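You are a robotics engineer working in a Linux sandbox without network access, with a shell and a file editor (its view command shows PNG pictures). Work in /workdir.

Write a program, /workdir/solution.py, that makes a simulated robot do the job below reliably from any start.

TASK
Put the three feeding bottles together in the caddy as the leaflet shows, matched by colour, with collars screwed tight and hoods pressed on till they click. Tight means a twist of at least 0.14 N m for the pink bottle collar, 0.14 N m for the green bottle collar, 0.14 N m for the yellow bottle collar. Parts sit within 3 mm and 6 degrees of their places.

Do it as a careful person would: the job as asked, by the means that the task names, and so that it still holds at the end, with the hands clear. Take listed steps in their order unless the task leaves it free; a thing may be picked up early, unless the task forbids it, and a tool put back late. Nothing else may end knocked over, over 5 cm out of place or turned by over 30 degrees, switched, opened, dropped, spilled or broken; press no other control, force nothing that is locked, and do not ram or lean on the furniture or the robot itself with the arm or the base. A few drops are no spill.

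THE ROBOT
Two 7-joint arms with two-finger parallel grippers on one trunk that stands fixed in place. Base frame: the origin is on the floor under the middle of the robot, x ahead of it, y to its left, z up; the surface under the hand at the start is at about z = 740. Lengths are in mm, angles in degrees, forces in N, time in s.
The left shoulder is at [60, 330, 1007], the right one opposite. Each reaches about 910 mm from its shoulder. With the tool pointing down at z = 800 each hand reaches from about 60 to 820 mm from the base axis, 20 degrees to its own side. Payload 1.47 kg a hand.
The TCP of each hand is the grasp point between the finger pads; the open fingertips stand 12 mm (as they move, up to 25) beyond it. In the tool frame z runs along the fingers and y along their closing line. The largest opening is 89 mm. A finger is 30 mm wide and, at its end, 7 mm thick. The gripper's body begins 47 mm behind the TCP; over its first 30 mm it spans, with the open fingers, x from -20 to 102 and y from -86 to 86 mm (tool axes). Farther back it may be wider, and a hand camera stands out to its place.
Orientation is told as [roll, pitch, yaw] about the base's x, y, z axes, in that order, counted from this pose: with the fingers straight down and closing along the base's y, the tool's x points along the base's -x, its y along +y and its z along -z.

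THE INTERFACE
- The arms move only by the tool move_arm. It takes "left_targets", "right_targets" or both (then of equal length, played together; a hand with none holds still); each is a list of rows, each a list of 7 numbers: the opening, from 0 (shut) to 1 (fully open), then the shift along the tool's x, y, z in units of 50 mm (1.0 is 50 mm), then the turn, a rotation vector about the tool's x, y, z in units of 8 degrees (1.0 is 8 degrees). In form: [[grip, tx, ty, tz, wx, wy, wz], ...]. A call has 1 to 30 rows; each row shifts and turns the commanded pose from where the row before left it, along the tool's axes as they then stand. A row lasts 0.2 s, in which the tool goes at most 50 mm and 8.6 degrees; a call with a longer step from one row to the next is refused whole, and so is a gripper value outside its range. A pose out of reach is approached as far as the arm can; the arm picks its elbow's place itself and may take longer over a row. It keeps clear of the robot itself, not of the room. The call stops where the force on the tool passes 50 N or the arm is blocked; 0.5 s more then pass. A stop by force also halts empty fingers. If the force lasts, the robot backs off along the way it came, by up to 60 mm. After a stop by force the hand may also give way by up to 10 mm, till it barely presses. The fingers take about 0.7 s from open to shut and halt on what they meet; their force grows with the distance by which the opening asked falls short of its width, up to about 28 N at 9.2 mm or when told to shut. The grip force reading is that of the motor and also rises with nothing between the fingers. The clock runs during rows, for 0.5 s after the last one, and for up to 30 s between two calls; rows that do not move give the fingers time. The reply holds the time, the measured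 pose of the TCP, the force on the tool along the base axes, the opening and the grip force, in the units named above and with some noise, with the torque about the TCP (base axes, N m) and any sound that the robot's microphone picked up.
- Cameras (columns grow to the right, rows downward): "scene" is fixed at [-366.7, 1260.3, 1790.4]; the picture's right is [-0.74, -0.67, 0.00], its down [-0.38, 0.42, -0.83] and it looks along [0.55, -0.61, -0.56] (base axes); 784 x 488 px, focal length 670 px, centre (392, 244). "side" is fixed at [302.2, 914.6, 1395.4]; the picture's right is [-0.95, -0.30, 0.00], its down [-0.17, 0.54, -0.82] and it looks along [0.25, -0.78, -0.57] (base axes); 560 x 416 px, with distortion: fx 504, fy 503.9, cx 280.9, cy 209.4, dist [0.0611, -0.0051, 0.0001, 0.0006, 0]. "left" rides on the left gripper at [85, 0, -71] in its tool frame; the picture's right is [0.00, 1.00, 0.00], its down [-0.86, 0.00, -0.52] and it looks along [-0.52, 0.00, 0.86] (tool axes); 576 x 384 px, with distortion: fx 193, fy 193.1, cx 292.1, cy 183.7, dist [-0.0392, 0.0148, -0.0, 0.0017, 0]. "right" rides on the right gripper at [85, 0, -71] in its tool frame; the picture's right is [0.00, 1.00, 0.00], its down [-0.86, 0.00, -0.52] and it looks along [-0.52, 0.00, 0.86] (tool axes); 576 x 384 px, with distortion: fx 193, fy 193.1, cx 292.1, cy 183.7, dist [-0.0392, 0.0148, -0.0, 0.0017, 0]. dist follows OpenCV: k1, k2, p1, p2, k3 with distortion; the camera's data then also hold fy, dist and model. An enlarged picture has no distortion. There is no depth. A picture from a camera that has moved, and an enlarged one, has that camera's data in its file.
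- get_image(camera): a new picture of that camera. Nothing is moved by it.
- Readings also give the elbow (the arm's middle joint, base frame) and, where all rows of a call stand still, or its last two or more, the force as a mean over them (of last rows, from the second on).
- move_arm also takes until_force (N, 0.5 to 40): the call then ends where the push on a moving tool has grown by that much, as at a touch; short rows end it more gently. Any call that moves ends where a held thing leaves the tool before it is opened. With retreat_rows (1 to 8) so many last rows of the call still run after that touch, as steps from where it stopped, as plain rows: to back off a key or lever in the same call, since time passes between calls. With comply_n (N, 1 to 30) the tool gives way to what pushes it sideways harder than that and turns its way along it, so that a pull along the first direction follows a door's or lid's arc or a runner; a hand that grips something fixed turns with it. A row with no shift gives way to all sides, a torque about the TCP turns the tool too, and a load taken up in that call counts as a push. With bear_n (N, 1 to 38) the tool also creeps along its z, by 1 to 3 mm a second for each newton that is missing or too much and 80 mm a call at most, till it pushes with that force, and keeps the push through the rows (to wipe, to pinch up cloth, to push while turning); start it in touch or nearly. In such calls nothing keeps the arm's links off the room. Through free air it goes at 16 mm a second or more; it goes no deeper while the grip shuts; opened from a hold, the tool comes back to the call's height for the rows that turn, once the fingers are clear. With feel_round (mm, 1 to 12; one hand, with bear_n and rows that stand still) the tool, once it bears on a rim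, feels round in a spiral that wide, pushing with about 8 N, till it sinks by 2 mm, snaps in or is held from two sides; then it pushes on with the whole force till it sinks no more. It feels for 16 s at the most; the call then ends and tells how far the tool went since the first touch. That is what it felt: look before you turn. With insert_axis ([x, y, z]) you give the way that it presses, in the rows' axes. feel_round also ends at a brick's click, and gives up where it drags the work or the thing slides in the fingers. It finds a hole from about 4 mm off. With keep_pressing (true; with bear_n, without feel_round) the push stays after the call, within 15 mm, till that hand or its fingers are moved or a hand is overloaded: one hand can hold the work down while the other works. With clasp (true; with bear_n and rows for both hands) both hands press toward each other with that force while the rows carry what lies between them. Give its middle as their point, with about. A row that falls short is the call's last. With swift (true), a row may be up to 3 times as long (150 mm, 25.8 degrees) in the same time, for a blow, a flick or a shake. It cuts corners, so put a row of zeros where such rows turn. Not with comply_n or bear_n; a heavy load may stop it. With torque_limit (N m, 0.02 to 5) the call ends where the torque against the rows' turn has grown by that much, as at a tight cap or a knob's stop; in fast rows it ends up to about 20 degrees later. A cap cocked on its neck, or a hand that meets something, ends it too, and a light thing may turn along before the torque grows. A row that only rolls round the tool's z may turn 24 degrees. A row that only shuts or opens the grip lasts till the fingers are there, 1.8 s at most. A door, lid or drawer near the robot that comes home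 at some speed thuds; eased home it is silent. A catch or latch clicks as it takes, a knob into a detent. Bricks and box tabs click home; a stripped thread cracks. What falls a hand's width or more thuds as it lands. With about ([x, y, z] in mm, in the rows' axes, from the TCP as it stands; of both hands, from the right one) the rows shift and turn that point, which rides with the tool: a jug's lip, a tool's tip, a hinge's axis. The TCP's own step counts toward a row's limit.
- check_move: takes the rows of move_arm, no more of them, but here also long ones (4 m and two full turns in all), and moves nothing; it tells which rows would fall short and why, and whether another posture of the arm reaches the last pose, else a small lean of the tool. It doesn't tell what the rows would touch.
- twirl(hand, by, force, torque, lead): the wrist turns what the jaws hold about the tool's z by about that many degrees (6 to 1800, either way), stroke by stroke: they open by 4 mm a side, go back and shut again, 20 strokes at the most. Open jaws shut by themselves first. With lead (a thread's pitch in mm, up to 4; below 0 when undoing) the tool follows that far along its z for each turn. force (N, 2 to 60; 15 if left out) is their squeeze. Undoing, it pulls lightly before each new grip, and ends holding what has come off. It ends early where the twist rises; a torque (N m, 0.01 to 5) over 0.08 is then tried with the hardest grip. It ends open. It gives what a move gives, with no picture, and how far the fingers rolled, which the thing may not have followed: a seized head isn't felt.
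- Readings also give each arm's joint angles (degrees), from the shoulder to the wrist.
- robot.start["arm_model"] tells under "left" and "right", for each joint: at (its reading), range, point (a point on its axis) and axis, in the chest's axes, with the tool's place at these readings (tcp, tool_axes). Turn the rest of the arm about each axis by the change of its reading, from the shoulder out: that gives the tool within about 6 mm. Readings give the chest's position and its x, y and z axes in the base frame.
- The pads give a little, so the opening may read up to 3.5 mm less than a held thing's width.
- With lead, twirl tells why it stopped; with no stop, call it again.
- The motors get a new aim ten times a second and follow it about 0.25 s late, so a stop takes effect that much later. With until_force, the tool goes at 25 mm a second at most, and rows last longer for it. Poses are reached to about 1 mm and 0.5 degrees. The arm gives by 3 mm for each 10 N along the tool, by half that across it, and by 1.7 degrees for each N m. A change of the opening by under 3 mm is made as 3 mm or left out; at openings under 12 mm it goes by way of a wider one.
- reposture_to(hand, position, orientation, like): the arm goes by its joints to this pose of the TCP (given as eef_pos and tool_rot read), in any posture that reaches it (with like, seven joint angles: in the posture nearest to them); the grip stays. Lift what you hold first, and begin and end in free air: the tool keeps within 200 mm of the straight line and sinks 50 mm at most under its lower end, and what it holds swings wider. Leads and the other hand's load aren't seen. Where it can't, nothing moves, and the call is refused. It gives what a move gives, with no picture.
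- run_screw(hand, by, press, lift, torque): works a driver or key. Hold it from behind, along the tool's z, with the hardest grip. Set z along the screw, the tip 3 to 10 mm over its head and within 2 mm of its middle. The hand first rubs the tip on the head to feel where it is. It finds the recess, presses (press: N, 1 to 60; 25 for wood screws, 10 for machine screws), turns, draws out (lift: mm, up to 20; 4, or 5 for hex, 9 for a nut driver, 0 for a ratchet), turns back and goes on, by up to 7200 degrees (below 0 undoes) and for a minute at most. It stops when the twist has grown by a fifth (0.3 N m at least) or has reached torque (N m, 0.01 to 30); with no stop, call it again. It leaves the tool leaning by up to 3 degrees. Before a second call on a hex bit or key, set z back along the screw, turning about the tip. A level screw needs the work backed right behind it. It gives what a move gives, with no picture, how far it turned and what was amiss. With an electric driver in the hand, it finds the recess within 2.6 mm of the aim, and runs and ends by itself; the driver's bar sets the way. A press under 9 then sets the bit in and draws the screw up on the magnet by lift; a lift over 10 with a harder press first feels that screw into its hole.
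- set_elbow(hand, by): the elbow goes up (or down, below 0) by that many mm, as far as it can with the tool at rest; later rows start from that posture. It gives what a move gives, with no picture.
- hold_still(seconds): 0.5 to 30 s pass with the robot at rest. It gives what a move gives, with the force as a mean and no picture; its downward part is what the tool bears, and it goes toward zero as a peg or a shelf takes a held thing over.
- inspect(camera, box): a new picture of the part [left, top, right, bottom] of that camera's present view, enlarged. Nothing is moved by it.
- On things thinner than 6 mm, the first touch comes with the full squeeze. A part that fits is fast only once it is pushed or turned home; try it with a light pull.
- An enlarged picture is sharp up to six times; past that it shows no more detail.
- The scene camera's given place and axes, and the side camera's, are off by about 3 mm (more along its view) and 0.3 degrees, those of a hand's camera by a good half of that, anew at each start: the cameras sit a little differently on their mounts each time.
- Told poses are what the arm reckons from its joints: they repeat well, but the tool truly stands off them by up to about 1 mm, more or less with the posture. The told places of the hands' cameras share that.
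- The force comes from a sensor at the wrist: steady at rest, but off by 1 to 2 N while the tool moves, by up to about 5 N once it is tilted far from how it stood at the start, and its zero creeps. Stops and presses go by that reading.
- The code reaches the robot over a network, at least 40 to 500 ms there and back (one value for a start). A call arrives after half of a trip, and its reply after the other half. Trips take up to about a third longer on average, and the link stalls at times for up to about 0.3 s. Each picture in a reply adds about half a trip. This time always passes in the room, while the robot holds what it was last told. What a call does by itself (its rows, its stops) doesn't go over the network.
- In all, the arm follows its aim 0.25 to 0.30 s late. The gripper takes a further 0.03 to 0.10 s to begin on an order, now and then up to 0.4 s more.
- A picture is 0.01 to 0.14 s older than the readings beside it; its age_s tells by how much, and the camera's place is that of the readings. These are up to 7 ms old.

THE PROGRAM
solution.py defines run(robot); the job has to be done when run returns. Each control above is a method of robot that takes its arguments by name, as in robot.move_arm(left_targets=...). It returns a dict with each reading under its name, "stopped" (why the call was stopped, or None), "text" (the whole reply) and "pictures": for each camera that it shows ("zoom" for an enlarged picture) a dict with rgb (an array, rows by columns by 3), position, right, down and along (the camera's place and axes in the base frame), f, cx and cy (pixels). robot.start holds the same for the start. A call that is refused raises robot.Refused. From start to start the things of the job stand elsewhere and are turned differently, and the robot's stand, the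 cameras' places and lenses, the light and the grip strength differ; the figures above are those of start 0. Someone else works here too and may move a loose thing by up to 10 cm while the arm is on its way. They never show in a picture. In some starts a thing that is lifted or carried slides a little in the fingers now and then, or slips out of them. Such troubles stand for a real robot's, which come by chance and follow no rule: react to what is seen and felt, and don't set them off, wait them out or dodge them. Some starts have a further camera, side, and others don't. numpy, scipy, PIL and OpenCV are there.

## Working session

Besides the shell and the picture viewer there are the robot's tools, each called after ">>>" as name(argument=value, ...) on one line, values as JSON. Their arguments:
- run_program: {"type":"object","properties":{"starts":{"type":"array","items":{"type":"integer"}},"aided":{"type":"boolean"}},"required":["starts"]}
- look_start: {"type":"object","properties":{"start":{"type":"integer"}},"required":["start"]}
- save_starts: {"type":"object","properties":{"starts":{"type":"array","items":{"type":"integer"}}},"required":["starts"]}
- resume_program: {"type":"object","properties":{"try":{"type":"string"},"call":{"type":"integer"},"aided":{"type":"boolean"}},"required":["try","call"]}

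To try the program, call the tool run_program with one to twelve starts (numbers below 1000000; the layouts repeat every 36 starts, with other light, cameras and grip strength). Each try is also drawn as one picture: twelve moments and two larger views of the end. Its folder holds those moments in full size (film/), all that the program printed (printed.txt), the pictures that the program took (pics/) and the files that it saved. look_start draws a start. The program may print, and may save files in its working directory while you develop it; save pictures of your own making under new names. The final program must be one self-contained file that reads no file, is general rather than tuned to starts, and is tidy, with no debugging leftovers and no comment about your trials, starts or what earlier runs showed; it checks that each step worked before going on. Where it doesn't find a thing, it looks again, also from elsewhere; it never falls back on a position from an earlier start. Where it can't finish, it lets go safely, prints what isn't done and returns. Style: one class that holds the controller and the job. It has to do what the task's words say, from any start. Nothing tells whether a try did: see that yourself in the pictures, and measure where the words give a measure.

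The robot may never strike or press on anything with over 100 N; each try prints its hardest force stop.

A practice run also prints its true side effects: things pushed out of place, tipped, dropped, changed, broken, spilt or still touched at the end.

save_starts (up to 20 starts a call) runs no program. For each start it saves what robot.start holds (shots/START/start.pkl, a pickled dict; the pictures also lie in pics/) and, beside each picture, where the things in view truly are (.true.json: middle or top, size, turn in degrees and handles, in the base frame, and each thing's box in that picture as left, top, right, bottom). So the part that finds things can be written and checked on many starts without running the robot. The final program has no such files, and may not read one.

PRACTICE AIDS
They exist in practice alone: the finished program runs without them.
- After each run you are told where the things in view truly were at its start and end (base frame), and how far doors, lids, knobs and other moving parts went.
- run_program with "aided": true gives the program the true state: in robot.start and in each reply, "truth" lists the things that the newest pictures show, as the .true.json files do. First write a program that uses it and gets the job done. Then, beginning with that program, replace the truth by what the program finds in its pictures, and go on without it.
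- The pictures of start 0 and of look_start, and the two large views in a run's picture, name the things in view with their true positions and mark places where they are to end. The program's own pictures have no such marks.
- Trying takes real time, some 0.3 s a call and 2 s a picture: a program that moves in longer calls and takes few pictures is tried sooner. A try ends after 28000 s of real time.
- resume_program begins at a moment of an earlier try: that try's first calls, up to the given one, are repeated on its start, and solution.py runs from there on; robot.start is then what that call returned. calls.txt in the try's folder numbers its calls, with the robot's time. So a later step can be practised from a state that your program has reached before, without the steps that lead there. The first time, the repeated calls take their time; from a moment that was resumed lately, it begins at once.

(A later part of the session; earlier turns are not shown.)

```bash
cd /workdir && cat dev/p2_vision.py
```

```text
# ---------------------------------------------------------------- pictures

SHIFTS = np.eye(6)[:3].tolist()
SLIDES = SHIFTS[:2]


def new_view(picture, white, mount):
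    """A picture as maps of colour classes; mount is how far the camera sits off its told place."""
    axes = np.array([picture["right"], picture["down"], picture["along"]], float)
    rgb = cv2.GaussianBlur(picture["rgb"].astype(np.float32), (0, 0), 0.6) / white.astype(np.float32)
    hue, saturation, value = cv2.split(cv2.cvtColor(rgb, cv2.COLOR_RGB2HSV))
    vivid = np.clip((saturation * value - 0.05) / 0.05, 0, 1)
    maps = {name: vivid * ((hue - h0) % 360 < h1 - h0) * np.clip((saturation - s0) / (s1 - s0), 0, 1)
            for name, (h0, h1, s0, s1) in HUES.items()}
    maps["dark"] = np.clip((0.72 - value) / 0.3, 0, 1) * (1 - vivid)
    maps["pale"] = np.clip((value - 1.25) / 0.2, 0, 1)
    slope = (np.arange(rgb.shape[0])[:, None] - picture["cy"]) / picture["f"]
    gripper = ((value < 0.45) & (vivid < 0.8) & (slope > 0.03)) | (slope > 0.66)
    return Record(position=np.array(picture["position"]) + mount @ axes, axes=axes, f=picture["f"],
                  centre=np.array([picture["cx"], picture["cy"]]) - 0.5, maps=maps, saturation=saturation,
                  slope=slope, clear=cv2.dilate(gripper.astype(np.uint8), np.ones((3, 3), np.uint8)) == 0)


def project(view, points):
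    local = (points - view.position) @ view.axes.T
    return view.centre + view.f * local[..., :2] / np.maximum(local[..., 2:], 10)


def point_at(view, pixel, z):
    ray = np.append((pixel - view.centre) / view.f, 1) @ view.axes
    return view.position + ray * (z - view.position[2]) / min(ray[2], -0.05)


def fill(image, pixels, value):
    outward = pixels - pixels.mean(0)
    pixels = pixels - 0.5 * outward / (np.hypot(*outward.T)[:, None] + 0.5)  # filling adds half a pixel
    hull = cv2.convexHull(np.clip(pixels * 16, -3e5, 3e5).round().astype(np.int32))
    cv2.fillConvexPoly(image, hull, value, shift=4)


def paint(image, view, thing, corner, coloured=1, plain=0):
    """Draws a thing into the part of a view that begins at the given corner: far slices first, holes last."""
    pixels = project(view, thing.points @ thing.turn.T + thing.foot) - corner
    eye = (view.position - thing.foot) @ thing.turn[:, 2]
    heights = thing.points[:, :, 2]
    hole = (np.ptp(heights, axis=1) == 0) & np.logical_not(thing.coloured)
    for k in np.argsort(-np.abs(heights.mean(1) - eye) * ~hole):
        fill(image, pixels[k], coloured if thing.coloured[k] else plain)
    return image


def window(view, thing, margin, others=(), blocks=()):
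    """The part of a view round a thing, with the pixels that can tell something about it."""
    centre = middle(thing)
    scale = (centre - view.position) @ view.axes[2] / view.f
    if scale * view.f < 30:
        return None
    pixels = project(view, points_of(thing))
    x0, y0 = np.maximum(pixels.min(0) - margin / scale, 0).astype(int)
    x1, y1 = np.minimum(pixels.max(0) + margin / scale, view.clear.shape[::-1]).astype(int)
    if x1 - x0 < 4 or y1 - y0 < 4:
        return None
    part, corner = np.s_[y0:y1, x0:x1], np.array([x0, y0])
    hidden = np.zeros((y1 - y0, x1 - x0), np.uint8)
    distance = np.linalg.norm(centre - view.position)
    others = [t for t in others if t is not thing and (middle(t) - view.position) @ view.axes[2] > 30]
    nearer = [t.kind != "ring" and np.linalg.norm(middle(t) - view.position) < distance for t in others]
    for other, near in zip(others, nearer):
        if not near and other.colour == thing.colour:
            paint(hidden, view, other, corner)
    paint(hidden, view, thing, corner, 0, 0)
    for other in itertools.compress(others, nearer):
        paint(hidden, view, other, corner, 1, 1)
    for solid in blocks:
        outside = np.array([np.append(p, 1) for p in (view.position, centre)]) @ solid.planes.T > -1
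        if not outside.all(0).any():
            fill(hidden, project(view, solid.corners) - corner, 1)
    grown = cv2.dilate(hidden, np.ones((3, 3), np.uint8), iterations=max(1, round(1.2 / scale)))
    return Record(view=view, corner=corner, part=part, scale=scale, colour=view.maps[thing.colour][part],
                  told=(view.clear[part] & (grown == 0)).astype(np.float32))


def windows(views, thing, margin, others=(), blocks=()):
    return [w for w in (window(v, thing, margin, others, blocks) for v in views) if w]


def mask_in(win, thing):
    return paint(np.zeros(win.told.shape, np.uint8), win.view, thing, win.corner)


def likeness(wins, thing):
    """How well a thing's outline agrees with its colour (0 to 1), and how much of it shows (mm2)."""
    common = shown = spill = strong = 0.0
    for win in wins:
        mask = mask_in(win, thing)
        rim = cv2.distanceTransform(1 - mask, cv2.DIST_L2, 3) * win.scale < 6
        colour = win.colour * win.told * win.scale ** 2
        shown += (mask * win.told).sum() * win.scale ** 2
        common += (mask * colour).sum()
        spill += ((rim - mask) * colour).sum()
        strong += (mask * colour * (win.view.saturation[win.part] > 0.58)).sum()
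    score = common / (shown + spill + 30)
    if thing.colour == "yellow" and thing.kind in ("teat", "collar", "hood"):
        score *= 1 if (strong > common / 2) != (thing.kind == "teat") else 0.5
    return score, shown


def fit(wins, thing, ways, stride=3.0):
    """Moves a thing till its outline suits the windows best.

    Each way is six numbers: a shift, and a turn about the thing's middle as a rotation vector."""
    evidence = [cv2.GaussianBlur((2 * w.colour - 1) * w.told, (0, 0), 0.8 / w.scale).astype(np.float32) for w in wins]
    ways, centre = np.array(ways, float), middle(thing)

    def moved(amounts):
        change = amounts @ ways
        turn = Rotation.from_rotvec(change[3:], degrees=True).as_matrix()
        return altered(thing, foot=centre + change[:3] + turn @ (thing.foot - centre), turn=turn @ thing.turn)

    def misfit(amounts):
        guess = moved(amounts)
        return -sum(float(np.vdot(e, mask_in(w, guess))) * w.scale ** 2 for w, e in zip(wins, evidence))

    best = np.zeros(len(ways))
    for size in (stride, -stride / 3):
        simplex = best + size * np.vstack([np.zeros(len(ways)), np.eye(len(ways))])
        best = minimize(misfit, best, method="Nelder-Mead",
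                        options=dict(initial_simplex=simplex, xatol=stride / 40, fatol=np.inf)).x
    return moved(best)


def ways_of(thing):
    """The ways in which a thing can move and still rest as it does."""
    return SLIDES if abs(thing.turn[2, 2]) > 0.9 else SLIDES + [[0, 0, 0, 0, 0, 2]]


def all_ways(thing):
    return SHIFTS + [[0, 0, 0, *across * 2] for across in thing.turn.T[:2]]


def tint_centre(thing):
    """The middle of a thing's largest coloured slice."""
    sizes = np.ptp(thing.points, axis=1).prod(1) * thing.coloured
    return thing.foot + thing.turn @ thing.points[sizes.argmax()].mean(0)


def stands_alone(thing, others):
    centre = tint_centre(thing)
    return all(t.slot or np.linalg.norm((centre - tint_centre(t)) * [1, 1, 0.6]) > 22 for t in others)


def judged(views, thing, ways, others, blocks, margin=20):
    """How well a thing suits the views once it is fitted to them, and the thing as fitted."""
    thing = fit(windows(views, thing, margin, others, blocks), thing, ways(thing))
    score, shown = likeness(windows(views, thing, 8, others, blocks), thing)
    return score * min(1, shown / 500) * stands_alone(thing, others), thing


def best_scored(results):
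    return max(results, key=lambda result: result[0])


def unexplained(view, colour, known):
    """The pixels of a colour that no known thing accounts for."""
    taken = np.zeros(view.clear.shape, np.uint8)
    for thing in known:
        if (middle(thing) - view.position) @ view.axes[2] > 30:
            paint(taken, view, thing, 0, 1, int(thing.kind != "ring"))
    return ((view.maps[colour] > 0.5) & view.clear & (cv2.dilate(taken, np.ones((5, 5), np.uint8)) == 0)).astype(np.uint8)


def spots_of(views, colour, known, blocks):
    """The places in space where several views show an unexplained patch of a colour."""
    masks = [unexplained(view, colour, known) for view in views]
    soft = [cv2.GaussianBlur(mask.astype(np.float32), (0, 0), 3) for mask in masks]
    spots = []
    for view, mask in zip(views, masks):
        _, _, stats, pixels = cv2.connectedComponentsWithStats(mask)
        for area, pixel in zip(stats[1:, cv2.CC_STAT_AREA], pixels[1:]):
            ray = np.array([point_at(view, pixel, z) for z in np.arange(TABLE + 8, TABLE + 180, 4)])
            area *= ((ray[5] - view.position) @ view.axes[2] / view.f) ** 2
            if 120 < area < 7000 and 150 < ray[5, 0] < 1150 and abs(ray[5, 1]) < 800:
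                votes = sum(cv2.remap(s, project(v, ray[None]).astype(np.float32), None, cv2.INTER_LINEAR)[0]
                            for v, s in zip(views, soft))
                spots.append((votes.max(), ray[votes.argmax()]))
    kept = []
    for votes, spot in sorted(spots, key=lambda s: -s[0]):
        outside = all((solid.planes @ np.append(spot, 1)).max() > 3 for solid in blocks)
        if votes > 0.6 and outside and all(np.linalg.norm(spot - other) > 25 for other in kept):
            kept.append(spot)
    return kept[:12]


def resting_at(kind, colour, spot, tilts):
    """The ways in which a part can rest on the table with its colour above or under a spot."""
    things = [new_thing(kind, colour, (0, 0), tilt, heading)
              for tilt in tilts for heading in (range(0, 360, 30) if tilt % 180 else (0,))]
    return [altered(t, foot=t.foot + (spot - tint_centre(t)) * [1, 1, 0]) for t in things]


def floating_at(kind, colour, spot):
    things = resting_at(kind, colour, spot, (0, 35, 70, 105, 140, 180))
    return [altered(t, foot=t.foot + spot - tint_centre(t)) for t in things]


def best_of(views, guesses, count, ways, others, blocks):
    """Fits the likeliest few of some rough guesses at one spot, and gives the best with its score."""
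    wins, tried = windows(views, guesses[0], 50, others, blocks), []
    for guess in sorted(guesses, key=lambda t: -likeness(wins, t)[0]):
        if len(tried) < count and all(guess.turn[:, 2] @ t.turn[:, 2] < 0.7 for t in tried):
            tried.append(guess)
    return best_scored(judged(views, t, ways, others, blocks) for t in tried)


def best_rest(views, thing, others, blocks):
    """The likeliest way in which a thing rests on the table at its place, with its score."""
    results = []
    for tilt in RESTS[thing.kind]:
        guesses = resting_at(thing.kind, thing.colour, tint_centre(thing), [tilt])
        score, guess = best_of(views, guesses, 2 if upright(thing) else 6, ways_of, others, blocks)
        results.append((score + 0.05 * (tilt == 0), guess))
    note_rests(results)
    return best_scored(results)


def true_rest(views, thing, others, blocks):
    """Tries whether a thing rather rests in another way, or is propped up on something."""
    score, rested = best_rest(views, thing, others, blocks)
    free_score, free = best_scored(judged(views, t, all_ways, others, blocks, 12) for t in (thing, rested))
    note_free(free_score, free)
    raised = middle(free)[2] - middle(rested)[2] > 4
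    askew = abs(tilt_of(free.turn[:, 2]) - tilt_of(rested.turn[:, 2])) > 12
    propped = (raised or askew) and free_score > score + 0.04 and points_of(free)[:, 2].min() > TABLE - 5
    return free if propped else rested


def guesses_for(views, stage, wanted, known, blocks):
    """Scored guesses at the unexplained patches of colour."""
    for colour in sorted({colour for _, colour in wanted}):
        kinds = [kind for kind in STEPS if (kind, colour) in wanted and (stage != "bottles" or kind == "bottle")]
        for spot, kind in itertools.product(spots_of(views, colour, known, blocks) if kinds else [], kinds):
            rests = (0,) if stage in ("bottles", "standing") else RESTS[kind]
            yield best_of(views, resting_at(kind, colour, spot, rests), 3, ways_of, known, blocks)
            if stage == "anywhere":
                score, thing = best_of(views, floating_at(kind, colour, spot), 4, all_ways, known, blocks)
                yield score - 0.05, thing


def search(views, wanted, hints, known, blocks):
    """Finds the wanted (kind, colour): the likelier rests first, for what is found explains what it hides."""
    wanted, found = list(wanted), []
    for stage, enough in (("bottles", 0.6), ("standing", 0.72), ("hinted", 0.66), ("resting", 0.66), ("anywhere", 0.48)):
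        if stage == "hinted":
            guesses = [judged(views, t, all_ways, known + found, blocks) for t in hints if (t.kind, t.colour) in wanted]
        else:
            guesses = list(guesses_for(views, stage, wanted, known + found, blocks))
        for score, thing in sorted(guesses, key=lambda guess: -guess[0]):
            if score > enough and (thing.kind, thing.colour) in wanted and stands_alone(thing, found):
                wanted.remove((thing.kind, thing.colour))
                found.append(thing)
    for k, thing in enumerate(found):
        found[k] = true_rest(views, thing, known + found[:k] + found[k + 1:], blocks)
    return found


def plan_view(views, name, z):
    """How well the views agree (-0.5 to 0.5) that a colour class lies at height z, over the cells of PLAN."""
    total, count = np.zeros((2,) + PLAN.shape[:2], np.float32)
    for view in views:
        pixels = project(view, PLAN + UP * z).astype(np.float32)
        clear = view.clear.astype(np.float32)
        total += cv2.remap((view.maps[name].astype(np.float32) - 0.5) * clear, pixels, None, cv2.INTER_LINEAR)
        count += cv2.remap(clear, pixels, None, cv2.INTER_LINEAR)
    return total / np.maximum(count, 1)


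def stencil_scores(image, stencil, heading, reach):
    """How well a stencil suits a plan view at each cell; stencil(x, y) is 1 inside a shape and -1 beside it."""
    x, y = np.meshgrid(*[np.arange(-reach, reach + 1, CELL)] * 2, indexing="ij")
    c, s = direction(90, heading)[:2]
    signs = stencil(c * x + s * y, c * y - s * x)
    weights = (signs > 0) / (signs > 0).sum() - (signs < 0) / (signs < 0).sum()
    return cv2.filter2D(image, -1, weights.astype(np.float32), borderType=cv2.BORDER_CONSTANT)


def best_place(scores_at, headings):
    """The best score of the plan views that scores_at gives for each heading, with its place and heading."""
    best = (-np.inf, None, None)
    for heading in headings:
        scores = scores_at(heading)
        if scores.max() > best[0]:
            best = scores.max(), PLAN[np.unravel_index(scores.argmax(), scores.shape)], heading
    return best


def find_rings(views):
    """The three coloured rings of the caddy, or nothing."""
    def ring(x, y):
        off = np.abs(np.hypot(x, y) - 33.5)
        return 1.0 * (off < 2.5) - ((off > 5) & (off < 10))

    pink, green, yellow = (stencil_scores(plan_view(views, c, CADDY_TOP), ring, 0, 44) for c in COLOURS)

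    def in_a_row(heading):
        pitch = np.round(direction(90, heading)[:2] * HOLE_PITCH / CELL).astype(int)
        return (np.roll(pink, pitch, (0, 1)) + green + np.roll(yellow, -pitch, (0, 1))) / 3

    score, place, heading = best_place(in_a_row, np.arange(0, 360, 1.5))
    note('rings', score, place, heading)
    if score < 0.13:
        return []
    return [altered(new_thing("ring", colour, place + direction(90, heading) * HOLE_PITCH * (k - 1)), slot=colour)
            for k, colour in enumerate(COLOURS)]


def find_fixtures(views):
    """The drying rack and the leaflet's stand as obstacles, as far as they are seen."""
    def rack(x, y):
        return 2.0 * ((np.abs(x) < 22.5) & (np.abs(y) < 100)) - ((np.abs(x) < 35) & (np.abs(y) < 112))

    def stand(x, y):
        return 2.0 * ((np.abs(x - 30) < 30) & (np.abs(y) < 210)) - ((np.abs(x - 22) < 38) & (np.abs(y) < 260))

    blocks = []
    mint, pale = plan_view(views, "mint", RACK_TOP), plan_view(views, "pale", TABLE + 3)
    score, place, heading = best_place(lambda h: stencil_scores(mint, rack, h, 120), range(-30, 31, 3))
    note('rack', score, place, heading)
    if score > 0.25:
        blocks.append(block(place, heading, box_corners(46, 201, RACK_TOP)))
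    score, place, heading = best_place(lambda h: stencil_scores(pale, stand, h, 270), range(-20, 21, 2))
    note('leaf', score, place, heading)
    if score > 0.25:
        side = ((-3, TABLE - 5), (150, TABLE + 268), (200, TABLE - 5))
        blocks.append(block(place, heading, [(x, y, z) for x, z in side for y in (-215, 215)]))
    return blocks


def table_colour(pictures):
    """The colour of the table, which fills most of the upper middle of a survey picture."""
    return np.median(np.concatenate([p["rgb"][120:230, 150:430].reshape(-1, 3) for p in pictures]), 0)


def mount_offset(view, position, frame):
    """How far a hand camera sits off its told place (in its own axes), judged by the wide open fingertips."""
    tips = [list(itertools.product((-14.5, 14.5), (side * 45.3, side * 52.7), (-30, 11.5))) for side in (-1, 1)]
    fingers = Record(kind="fingers", colour="dark", foot=position, turn=frame, points=np.array(tips), coloured=[1, 1])
    win = window(view, fingers, 8)
    win.told = np.ones_like(win.told) * (view.slope[win.part[0]] < 0.4)
    return view.axes @ (position - fit([win], fingers, SHIFTS, 2.0).foot)
```

```bash
cd /workdir && sed -n 1,460p dev/p3_job.py
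```

```text
# ---------------------------------------------------------------- arms
# A pose is [x, y, z, lean towards x, lean towards y, heading]. The heading is that of the tool's x, where
# the camera sits; it is never wrapped, so that the wrist is not wound past its stop.

SIDES = {"left": 1, "right": -1}
SHOULDERS = {hand: np.array([60.0, side * 330, 1007]) for hand, side in SIDES.items()}
PARKED = {hand: np.array([380.0, side * 500, 1070, 30, 0, 0]) for hand, side in SIDES.items()}
PARKED_JOINTS = [5, -52, -31, 145, -17, 54, -14]
WIDE_OPEN = 89.0
CAMERA_PLACE = np.array([84.4, 0, -70.5])
CAMERA_AXES = np.array([[0, 1, 0], [-0.856, 0, -0.517], [-0.517, 0, 0.856]])
GIVE_DOWN, GIVE_SIDEWAYS = 0.77, 0.25  # mm by which the arm yields to a newton
TILTS = (0, 8, 15, 22, 30, 38, 46, 55, 64, 73, 82, 90, 100, 110, 120, 135, 150, 165, 180)
NO_WAY = 1000.0

# How far up a part the fingertips stay, its width there, the openings that hold it and free it,
# and how far the tool can be tilted against its axis.
GRIPS = {
    "bottle": Record(low=65, width=54, shut=0, free=74, tilt=110),
    "tube": Record(low=55.5, width=18, shut=0, free=44, tilt=100),
    "teat": Record(low=5.5, width=25, shut=21, free=48, tilt=120),
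    "collar": Record(low=2, width=50.6, shut=0, free=70, tilt=180),
    "hood": Record(low=9, width=49.5, shut=46, free=70, tilt=180),
}
STEM_GRIP = Record(low=6, width=8, shut=0, free=34, tilt=180)  # for a tube that rests on its knob
SCREW_GRIP = Record(low=14, width=44.5, shut=0, free=62)
PRESS_GRIP = Record(low=50, width=0, shut=0, free=0)
# The slants at which a part may be let go on the table, each with its cost: up to 50 it falls upright.
SLANTS = {"bottle": {0: 0, 90: 30}, "tube": {0: 0, 73: 5}, "teat": {0: 0, 20: 2, 40: 6, 109: 50},
          "collar": {0: 0, 25: 2, 50: 6, 90: 50}, "hood": {0: 0, 12: 2, 25: 6, 90: 50}}
# The height of each part's foot once it is set in, and how far above that it is lined up.
SEATS = {"bottle": TABLE + 6, "tube": TABLE + 77, "teat": TABLE + 129.5, "collar": TABLE + 121, "hood": TABLE + 129}
LEAD_IN = {"bottle": 46, "tube": 16, "teat": 24, "collar": 20, "hood": 18}
# A part that comes to a stop less far above its seat than this has gone in.
CAUGHT = {"bottle": 20, "tube": 3, "teat": 12, "collar": 4, "hood": 3.5}
THREAD_PITCH, THREAD_TURN = 3.0, 720.0
TIGHT = 0.26  # N m, with a margin over the 0.14 asked for
PATIENCE = 14  # fresh starts in a row that get no further


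def axes_of(pose):
    lean = Rotation.from_rotvec([pose[4], -pose[3], 0], degrees=True)
    return (lean * Rotation.from_euler("z", pose[5], degrees=True)).as_matrix() * [1, -1, -1]


def pose_from(position, frame, near):
    """The pose of a tool frame, with the heading that lies nearest to the given one."""
    heading = bearing(frame_of(-frame[:, 2]).T @ frame[:, 0])
    lean = direction(90, bearing(frame[:, 2]))[:2] * tilt_of(-frame[:, 2])
    return np.array([*position, *lean, near + (heading - near + 180) % 360 - 180])


def shifted(pose, shift):
    return pose + np.append(shift, [0, 0, 0])


def close_to(pose, goal, within=3.0):
    return np.linalg.norm((pose - goal)[:3]) < within and np.abs(axes_of(pose) - axes_of(goal)).max() < 0.03


def path_of(start, poses, step=45.0, turn=8.0):
    """The way through some poses in short steps; a pose that is repeated is a short rest."""
    path = [start]
    for pose in poses:
        change = pose - path[-1]
        count = max(np.linalg.norm(change[:3]) / step, (np.hypot(*change[3:5]) + abs(change[5])) / turn, 1)
        path += list(np.linspace(path[-1], pose, int(np.ceil(count - 1e-6)) + 1)[1:])
    return path


def rows_of(path, opening):
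    frames = [axes_of(pose) for pose in path]
    return np.array([[opening / WIDE_OPEN, *(a.T @ (q - p)[:3] / 50), *(Rotation.from_matrix(a.T @ b).as_rotvec(degrees=True) / 8)]
                     for p, q, a, b in zip(path, path[1:], frames, frames[1:])]).tolist()


def fingertip(opening):
    """How far the fingertips stand beyond the TCP."""
    return np.sqrt(55 ** 2 - (opening / 2 - 9) ** 2) - 29.6


def grip_for(part):
    return STEM_GRIP if part.kind == "tube" and tilt_of(part.turn[:, 2]) > 100 else GRIPS[part.kind]


def grip_pose(hand, thing, grip, roll, tilt):
    """The pose that takes a thing from this side (roll), with the tool tilted against the thing's axis."""
    axis, across, tip = thing.turn[:, 2], thing.turn @ direction(90, roll), fingertip(grip.width)
    sin, cos = np.sin(np.radians(tilt)), np.cos(np.radians(tilt))
    x, z = across * cos + axis * sin, across * sin - axis * cos
    frame = np.column_stack([x, np.cross(z, x), z])
    aside = np.clip(28 * sin, -7, 7) * (1 if axis[2] > -0.6 else -1)  # a tilted finger holds near its lower corner
    pad = thing.foot + axis * (grip.low + (15 - abs(aside)) * abs(sin) + 8 * abs(cos))
    position = pad - frame @ [-aside, 0, tip - 8]
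    position[2] += np.clip(TABLE + 1.5 - (position[2] + tip * z[2] - 15 * abs(x[2])), 0, 7)
    return pose_from(position, frame, bearing(thing.foot - SHOULDERS[hand]))


@functools.lru_cache(None)
def hand_balls(width, free):
    """Balls (x, y, z, radius) that fill the hand as it shuts from one opening to the other."""
    balls, tip = [], fingertip(width)
    for side, x in itertools.product((-1, 1), (-11.5, -4, 4, 11.5)):
        balls += [(x, side * (o / 2 + 4.5), tip - z, 3.8) for o in (width, free) for z in (3.8, 11, 18)]
        balls += [(x * 0.7, side * (free / 2 + 8), tip - z, 7.5) for z in (28, 38, 48)]
    for side, x, k in itertools.product((-1, 1), (-8, 8), (0, 0.5, 1)):
        balls.append((x, side * ((1 - k) * (free / 2 + 14) + k * (52 + 0.36 * free)), (1 - k) * (tip - 58) - k * 54, 13))
    balls += [(x, y, z, 24) for x in (-15, 15) for y in (-34, 0, 34) for z in (-70, -100, -135)]
    balls += [(x, y, -70, 26) for x in (50, 82) for y in (-10, 10)]
    balls += [(0, 0, z, 50) for z in (-175, -210, -245)]
    return np.array(balls, float)


def wrist_of(hand, pose):
    along = axes_of(pose)[:, 2]
    outward = unit((pose[:3] - SHOULDERS[hand]) * [1, 1, 0])
    outward = outward * max(-along[2], 0.05) + UP * (along @ outward)
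    return pose[:3] - 247 * along - 76 * unit(outward - along * (outward @ along))


def stretch(hand, pose):
    """How far the wrist is from the shoulder; the arm spans 140 to 648."""
    return np.linalg.norm(wrist_of(hand, pose) - SHOULDERS[hand])


def arm_balls(hand, pose, grip):
    """Balls that fill hand, wrist and forearm in the base frame."""
    balls = hand_balls(grip.width, grip.free)
    wrist = wrist_of(hand, pose)
    forearm = wrist + np.outer((0, 60, 120, 180), unit(SHOULDERS[hand] + UP * 60 - wrist))
    return np.vstack([balls[:, :3] @ axes_of(pose).T + pose[:3], forearm]), np.append(balls[:, 3], [56] * 4)


def raised(hand, pose, ceiling, load):
    """The pose raised till the hand and its load are above the ceiling."""
    centres, radii = arm_balls(hand, pose, PRESS_GRIP)
    lowest = min((centres[:-3, 2] - radii[:-3]).min(), points_of(load)[:, 2].min() if load else np.inf)
    return shifted(pose, UP * max(0.0, ceiling - lowest))


def posts_of(thing):
    """Upright posts (x, y, radius, top) that cover a thing."""
    axis, posts = thing.turn[:, 2], []
    for z0, r0, z1, r1, _ in PROFILES[thing.kind]:
        for k in np.linspace(0, 1, 2 + int((z1 - z0) * np.hypot(*axis[:2]) / 10)):
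            centre, radius = thing.foot + axis * (z0 + k * (z1 - z0)), r0 + k * (r1 - r0)
            posts.append((*centre[:2], radius, centre[2] + radius * np.hypot(*axis[:2])))
    return posts


def clearance(centres, radii, blocks, posts=()):
    posts = np.array([*posts, (0, 0, 0, 0)])
    sideways = np.maximum(cdist(centres[:, :2], posts[:, :2]) - posts[:, 2], 0)
    gaps = np.hypot(sideways, np.maximum(centres[:, 2:] - posts[:, 3], 0)).min(1)
    for solid in blocks:
        gaps = np.minimum(gaps, (centres @ solid.planes[:, :3].T + solid.planes[:, 3]).max(1))
    return (gaps - radii).min()


def grip_cost(hand, thing, grip, roll, tilt, around, lifting=True):
    """How awkward it is to hold a thing like this: leaning, twisted, far, near or cramped."""
    pose = grip_pose(hand, thing, grip, roll, tilt)
    outward = bearing(pose[:3] - SHOULDERS[hand])
    twist, lean = abs(pose[5] - outward), np.hypot(*pose[3:5])
    if twist > 155 or lean > 85 or stretch(hand, pose) > 636:
        return NO_WAY
    spans = stretch(hand, pose), stretch(hand, raised(hand, pose, around.ceiling, thing if lifting else None))
    centres, radii = arm_balls(hand, pose, grip)
    if max(spans) > 638 or min(spans) < 185 or (centres[:, 2] - radii * np.where(radii > 8, 1.3, 1)).min() < TABLE + 0.5:
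        return NO_WAY
    gap = clearance(centres, radii, around.blocks, around.posts)
    askew = abs((bearing(pose[3:5]) - outward + 180) % 360 - 180)
    rolled = abs(axes_of(pose)[2, 1])
    return (0.25 * lean + 1.2 * max(0, lean - 55) + 0.003 * lean * askew + 40 * rolled
            + 0.03 * twist + 0.3 * max(0, twist - 120)
            + 0.15 * max(0, max(spans) - 600) + 0.1 * max(0, 280 - min(spans))
            + 0.5 * max(0, 14 - max(gap, 0)) ** 2 + NO_WAY * (gap < 1))


def roll_costs(hand, thing, grip, tilt, around, lifting=True):
    """The cost of each side from which a hand can come to a thing."""
    first = bearing(thing.foot - SHOULDERS[hand]) if upright(thing) else bearing(thing.turn[2])
    return {roll: grip_cost(hand, thing, grip, roll, tilt, around, lifting) for roll in first + np.arange(-180, 180, 15)}


def best_grips(thing, tilts, around):
    """The best cost and roll for each hand and tilt with which a part can be held."""
    grip = grip_for(thing)
    grips = {(hand, tilt): min((cost, roll) for roll, cost in roll_costs(hand, thing, grip, tilt, around).items())
             for hand, tilt in itertools.product(SIDES, tilts)}
    return {hold: best for hold, best in grips.items() if best[0] < NO_WAY}


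def free_spots(hand, around, area):
    """The roomiest places that are handy for an arm, well within the area where the things stood."""
    def worth(spot):
        room, inside = clearance(spot[None], 0, around.blocks, around.posts), -(area @ [*spot[:2], 1]).max()
        return min(room, 120) + 1.2 * min(inside, 70) - 0.12 * np.linalg.norm(spot[:2] - [540, SIDES[hand] * 120])

    spots = itertools.product(range(380, 760, 30), range(-540, 541, 30), [TABLE + 5])
    return sorted(np.array(list(spots)), key=worth)[-1:-10:-4]


def name_of(kind, colour):
    return f"the {colour} bottle" if kind == "bottle" else f"the {kind} of the {colour} bottle"


class BottleJob:
    """The controller and the job. A step that goes wrong raises RuntimeError and is then begun anew."""

    def __init__(self, robot):
        self.robot = robot
        self.reply = robot.start
        self.pose = {}  # where each hand has been told to be
        for hand, side in SIDES.items():
            outward = bearing(self.reply[hand + "_eef_pos"] - SHOULDERS[hand])
            self.pose[hand] = self.measured(hand, outward + side * self.reply[hand + "_joint angles"][6])
        self.opening = dict.fromkeys(SIDES, WIDE_OPEN)
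        self.white, self.mount, self.lens = {}, {}, {}
        self.things, self.fixtures, self.area = [], [], None
        self.held = None
        self.clicked = False
        self.turned = dict.fromkeys(COLOURS, 0.0)
        self.tries = collections.Counter()
        self.done = set()

    # ------------------------------------------------------------ moving

    def measured(self, hand, heading=None):
        frame = Rotation.from_euler("xyz", self.reply[hand + "_tool_rot"], degrees=True).as_matrix() * [-1, 1, -1]
        return pose_from(self.reply[hand + "_eef_pos"], frame, self.pose[hand][5] if heading is None else heading)

    def load(self, hand, pose):
        """The part in a hand as it would be with the hand at this pose."""
        if not (self.held and self.held.hand == hand):
            return None
        frame = axes_of(pose)
        return altered(self.held.part, foot=pose[:3] + frame @ self.held.foot, turn=frame @ self.held.turn)

    def listen(self, reply):
        self.clicked |= any(line.startswith("heard") and ("snap" in line or "click" in line)
                            for line in reply["text"].splitlines())
        return reply

    def move(self, hand, *poses, **guard):
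        """Moves through the poses. With a guard it tells whether that ended the move."""
        path = path_of(self.pose[hand], poses, step=8.0 if "until_force" in guard else 45.0)
        for k in range(0, len(path) - 1, 30):
            leg = path[k:k + 31]
            self.reply = self.listen(self.robot.move_arm(**{hand + "_targets": rows_of(leg, self.opening[hand])}, **guard))
            stopped, now = self.reply["stopped"], self.measured(hand, leg[len(leg) // 2][5])
            short = "out of reach" in self.reply["text"] and not close_to(now, leg[-1])
            self.pose[hand] = now if stopped or short else leg[-1].copy()
            if stopped and "left the tool" in stopped:
                note_lost(self)
                self.held = None
                raise RuntimeError("a part has slipped out of the fingers")
            load = self.load(hand, now)
            if load:
                self.held.part.foot, self.held.part.turn = load.foot, load.turn
            if stopped and "asked" not in stopped:
                raise RuntimeError(f"the {hand} arm has been stopped ({stopped})")
            if stopped:
                if "until_force" in guard:
                    self.pose[hand][3:] = leg[-1][3:]
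                return True
            if short:
                break
        return False

    def settle(self, hand):
        """In free air: takes the hand's measured pose as the one that it has been told."""
        self.pose[hand] = self.measured(hand)

    def nudge(self, hand, shift):
        goal = shifted(self.pose[hand], shift)
        self.move(hand, goal, goal)

    def lower(self, hand, by, force):
        """Goes down till something is touched, and tells whether it was."""
        return self.move(hand, shifted(self.pose[hand], -UP * by), until_force=force)

    def fingers(self, hand, opening):
        """Opens or shuts the fingers, and gives the opening that they come to."""
        self.opening[hand] = opening
        self.move(hand, self.pose[hand])
        return self.reply[hand + "_opening"]

    def force(self, hand, zero=np.zeros(3)):
        """The force on the tool, less a reading in free air that is given in the tool's axes."""
        return self.reply[hand + "_force"] - axes_of(self.measured(hand)) @ zero

    def free_force(self, hand):
        self.move(hand, *[self.pose[hand]] * 3)
        return self.force(hand) @ axes_of(self.measured(hand))

    def ceiling(self):
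        """The height above which a hand and its load pass over everything."""
        standing = [t for t in self.things if not (self.held and t is self.held.part)]
        return max([TABLE + 121] + [post[3] for t in standing for post in posts_of(t)]) + 28

    def above(self, hand, pose):
        return raised(hand, pose, self.ceiling(), self.load(hand, pose))

    def room_at(self, hand, pose):
        """How far a hand and its load are from the rack and the leaflet."""
        load = self.load(hand, pose)
        room = clearance(*arm_balls(hand, pose, SCREW_GRIP), self.fixtures)
        return min(room, clearance(points_of(load), 0, self.fixtures)) if load else room

    def rise(self, hand):
        high = self.above(hand, self.pose[hand])
        if high[2] > self.pose[hand][2] + 2:
            self.move(hand, high)
        self.settle(hand)

    def route(self, hand, goal):
        """A way above everything to a pose, drawn back towards the robot if the leaflet is near it."""
        start = self.pose[hand]
        enough = min(25, self.room_at(hand, start) - 3, self.room_at(hand, goal) - 3)
        for limit in (1200, 800, 720, 640, 560):
            turns = [np.append(limit, pose[1:]) for pose in (start, goal) if pose[0] > limit]
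            path = [self.above(hand, pose) for pose in path_of(start, turns + [goal], 42, 7.5)[1:]]
            if min(self.room_at(hand, pose) for pose in path) > enough:
                break
        return path

    def travel(self, hand, pose):
        """Goes up, and over to above this pose, with the other arm out of the way."""
        if pose is not PARKED[hand]:
            self.make_way_for(hand)
        self.rise(hand)
        goal = self.above(hand, pose)
        for _ in range(3):
            self.move(hand, *self.route(hand, goal), goal)
            self.settle(hand)
            if close_to(self.pose[hand], goal, 10):
                return
        raise RuntimeError(f"the {hand} arm does not get there")

    def make_way_for(self, hand):
        for other in SIDES:
            if other != hand and not self.parked(other):
                self.park(other)

    def parked(self, hand):
        return np.linalg.norm(self.pose[hand] - PARKED[hand]) < 15

    def park(self, hand):
        self.travel(hand, PARKED[hand])
        if np.abs(np.subtract(self.reply[hand + "_joint angles"], PARKED_JOINTS)).max() > 25:
            note("reposture", hand, np.array(self.reply[hand + "_joint angles"]))
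            with contextlib.suppress(self.robot.Refused):
                self.reply = self.robot.reposture_to(hand=hand, position=list(self.reply[hand + "_eef_pos"]),
                                                     orientation=list(self.reply[hand + "_tool_rot"]), like=PARKED_JOINTS)
                self.pose[hand] = self.measured(hand)
            note("   now", np.array(self.reply[hand + "_joint angles"]), self.pose[hand])

    # ------------------------------------------------------------ looking

    def picture(self, hand, box=(0, 0, 576, 384)):
        return self.listen(self.robot.inspect(camera=hand, box=[int(v) for v in box]))["pictures"]["zoom"]

    def foresee(self, hand, pose):
        """A blank view from where a hand's camera would be."""
        frame = axes_of(pose)
        right, down, along = CAMERA_AXES @ frame.T
        blank = dict(self.lens[hand], rgb=np.ones((384, 576, 3)), position=pose[:3] + frame @ CAMERA_PLACE,
                     right=right, down=down, along=along)
        return new_view(blank, np.ones(3), np.zeros(3))

    def look(self, hand, *things):
        """A view from a hand's camera, enlarged round the things if any are given."""
        box = (0, 0, 576, 384)
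        if things:
            pixels = project(self.foresee(hand, self.pose[hand]), np.vstack([points_of(t) for t in things]))
            low, high = pixels.min(0) - 16, pixels.max(0) + 16
            half = np.clip(((high - low) / [6, 4]).max(), 20, 96) * np.array([3, 2])
            centre = np.clip((low + high) / 2, half, [576, 384] - half)
            box = (*(centre - half), *(centre + half))
        return new_view(self.picture(hand, box), self.white[hand], self.mount[hand])

    def blocks(self):
        rings = [t.foot for t in self.things if t.kind == "ring"]
        caddy = [block(np.mean(rings, 0), bearing(rings[2] - rings[0]), box_corners(272, 82, CADDY_TOP))] if rings else []
        return self.fixtures + caddy

    def in_slot(self, kind, slot):
        return next((t for t in self.things if t.kind == kind and t.slot == slot), None)

    def top_of(self, slot):
        return next(filter(None, (self.in_slot(kind, slot) for kind in (*STEPS[::-1], "ring"))))

    def slot_under(self, thing):
        return next((t.slot for t in self.things if t.kind == "ring" and apart(t, thing) < 36), None)

    def seated(self, kind, slot):
        """A part as it is to sit in a slot."""
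        under = self.in_slot("bottle", slot) or self.in_slot("ring", slot)
        part = new_thing(kind, PART_COLOURS.get(kind, slot), under.foot)
        part.foot[2] = SEATS[kind]
        return part

    def showing(self):
        """The things that are not covered by a part set on them."""
        covers = {"tube": "teat", "teat": "hood"}
        return [t for t in self.things if not (t.slot and self.in_slot(covers.get(t.kind), t.slot))]

    def refit(self, views, thing, ways=SLIDES):
        """The thing where the views put it, how well it suits them there, and how much of it should show."""
        others, blocks = [t for t in self.showing() if t is not thing], self.blocks()
        shown = likeness(windows(views, thing, 8, others, blocks), thing)[1]
        for margin in (14, 6) if shown > 40 else ():
            thing = fit(windows(views, thing, margin, others, blocks), thing, ways, margin / 5)
        return thing, likeness(windows(views, thing, 8, others, blocks), thing)[0], shown

    def sighting(self, views, thing, ways=SLIDES, within=12):
        """The thing where the views put it (where it was, if too little shows), or None if it is not near there."""
        seen, score, shown = self.refit(views, thing, ways)
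        note_fit(seen, score, shown, thing)
        if shown < 150:
            return thing
        return seen if score > 0.4 and apart(seen, thing) < within else None

    def adopt(self, thing, seen):
        """Takes over where a thing has been seen; what shares its hole goes along."""
        for other in self.things:
            if thing.slot and other.slot == thing.slot:
                other.foot = np.append(seen.foot[:2], other.foot[2])
        thing.foot, thing.turn = seen.foot, seen.turn

    def confirm(self, views, thing, ways=SLIDES, within=12):
        seen = self.sighting(views, thing, ways, within)
        if not seen:
            raise RuntimeError(f"a {thing.kind} is not where it was")
        self.adopt(thing, seen)

    def unseat(self, part, trouble):
        """A part that fails a check counts as loose again, so that it is looked for and set in anew."""
        slot, part.slot = part.slot, None
        self.done.discard((part.kind, slot))
        raise RuntimeError(f"{name_of(part.kind, slot)} {trouble}")

    def vantage(self, hand, pose, target):
        """The pose above or near this one from which the camera sees most of a target."""
        pose = self.above(hand, pose)
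        best = -1, pose
        for back in (0, -40, 60, -100, 120, -170, 170):
            there = shifted(pose, -direction(90, pose[5]) * back)
            if best[0] < 350 * (1 + bool(self.held)) and 185 < stretch(hand, there) < 638 and self.room_at(hand, there) > 20:
                others = [self.load(hand, there) if self.held and t is self.held.part else t for t in self.showing()]
                shown = likeness(windows([self.foresee(hand, there)], target, 6, others, self.blocks()), target)[1]
                best = (shown, there) if shown > 1.25 * best[0] else best
        return best[1]

    def calibrate(self, hand, pictures):
        self.white[hand] = table_colour(pictures)
        self.lens[hand] = {key: pictures[0][key] for key in ("f", "cx", "cy")}
```

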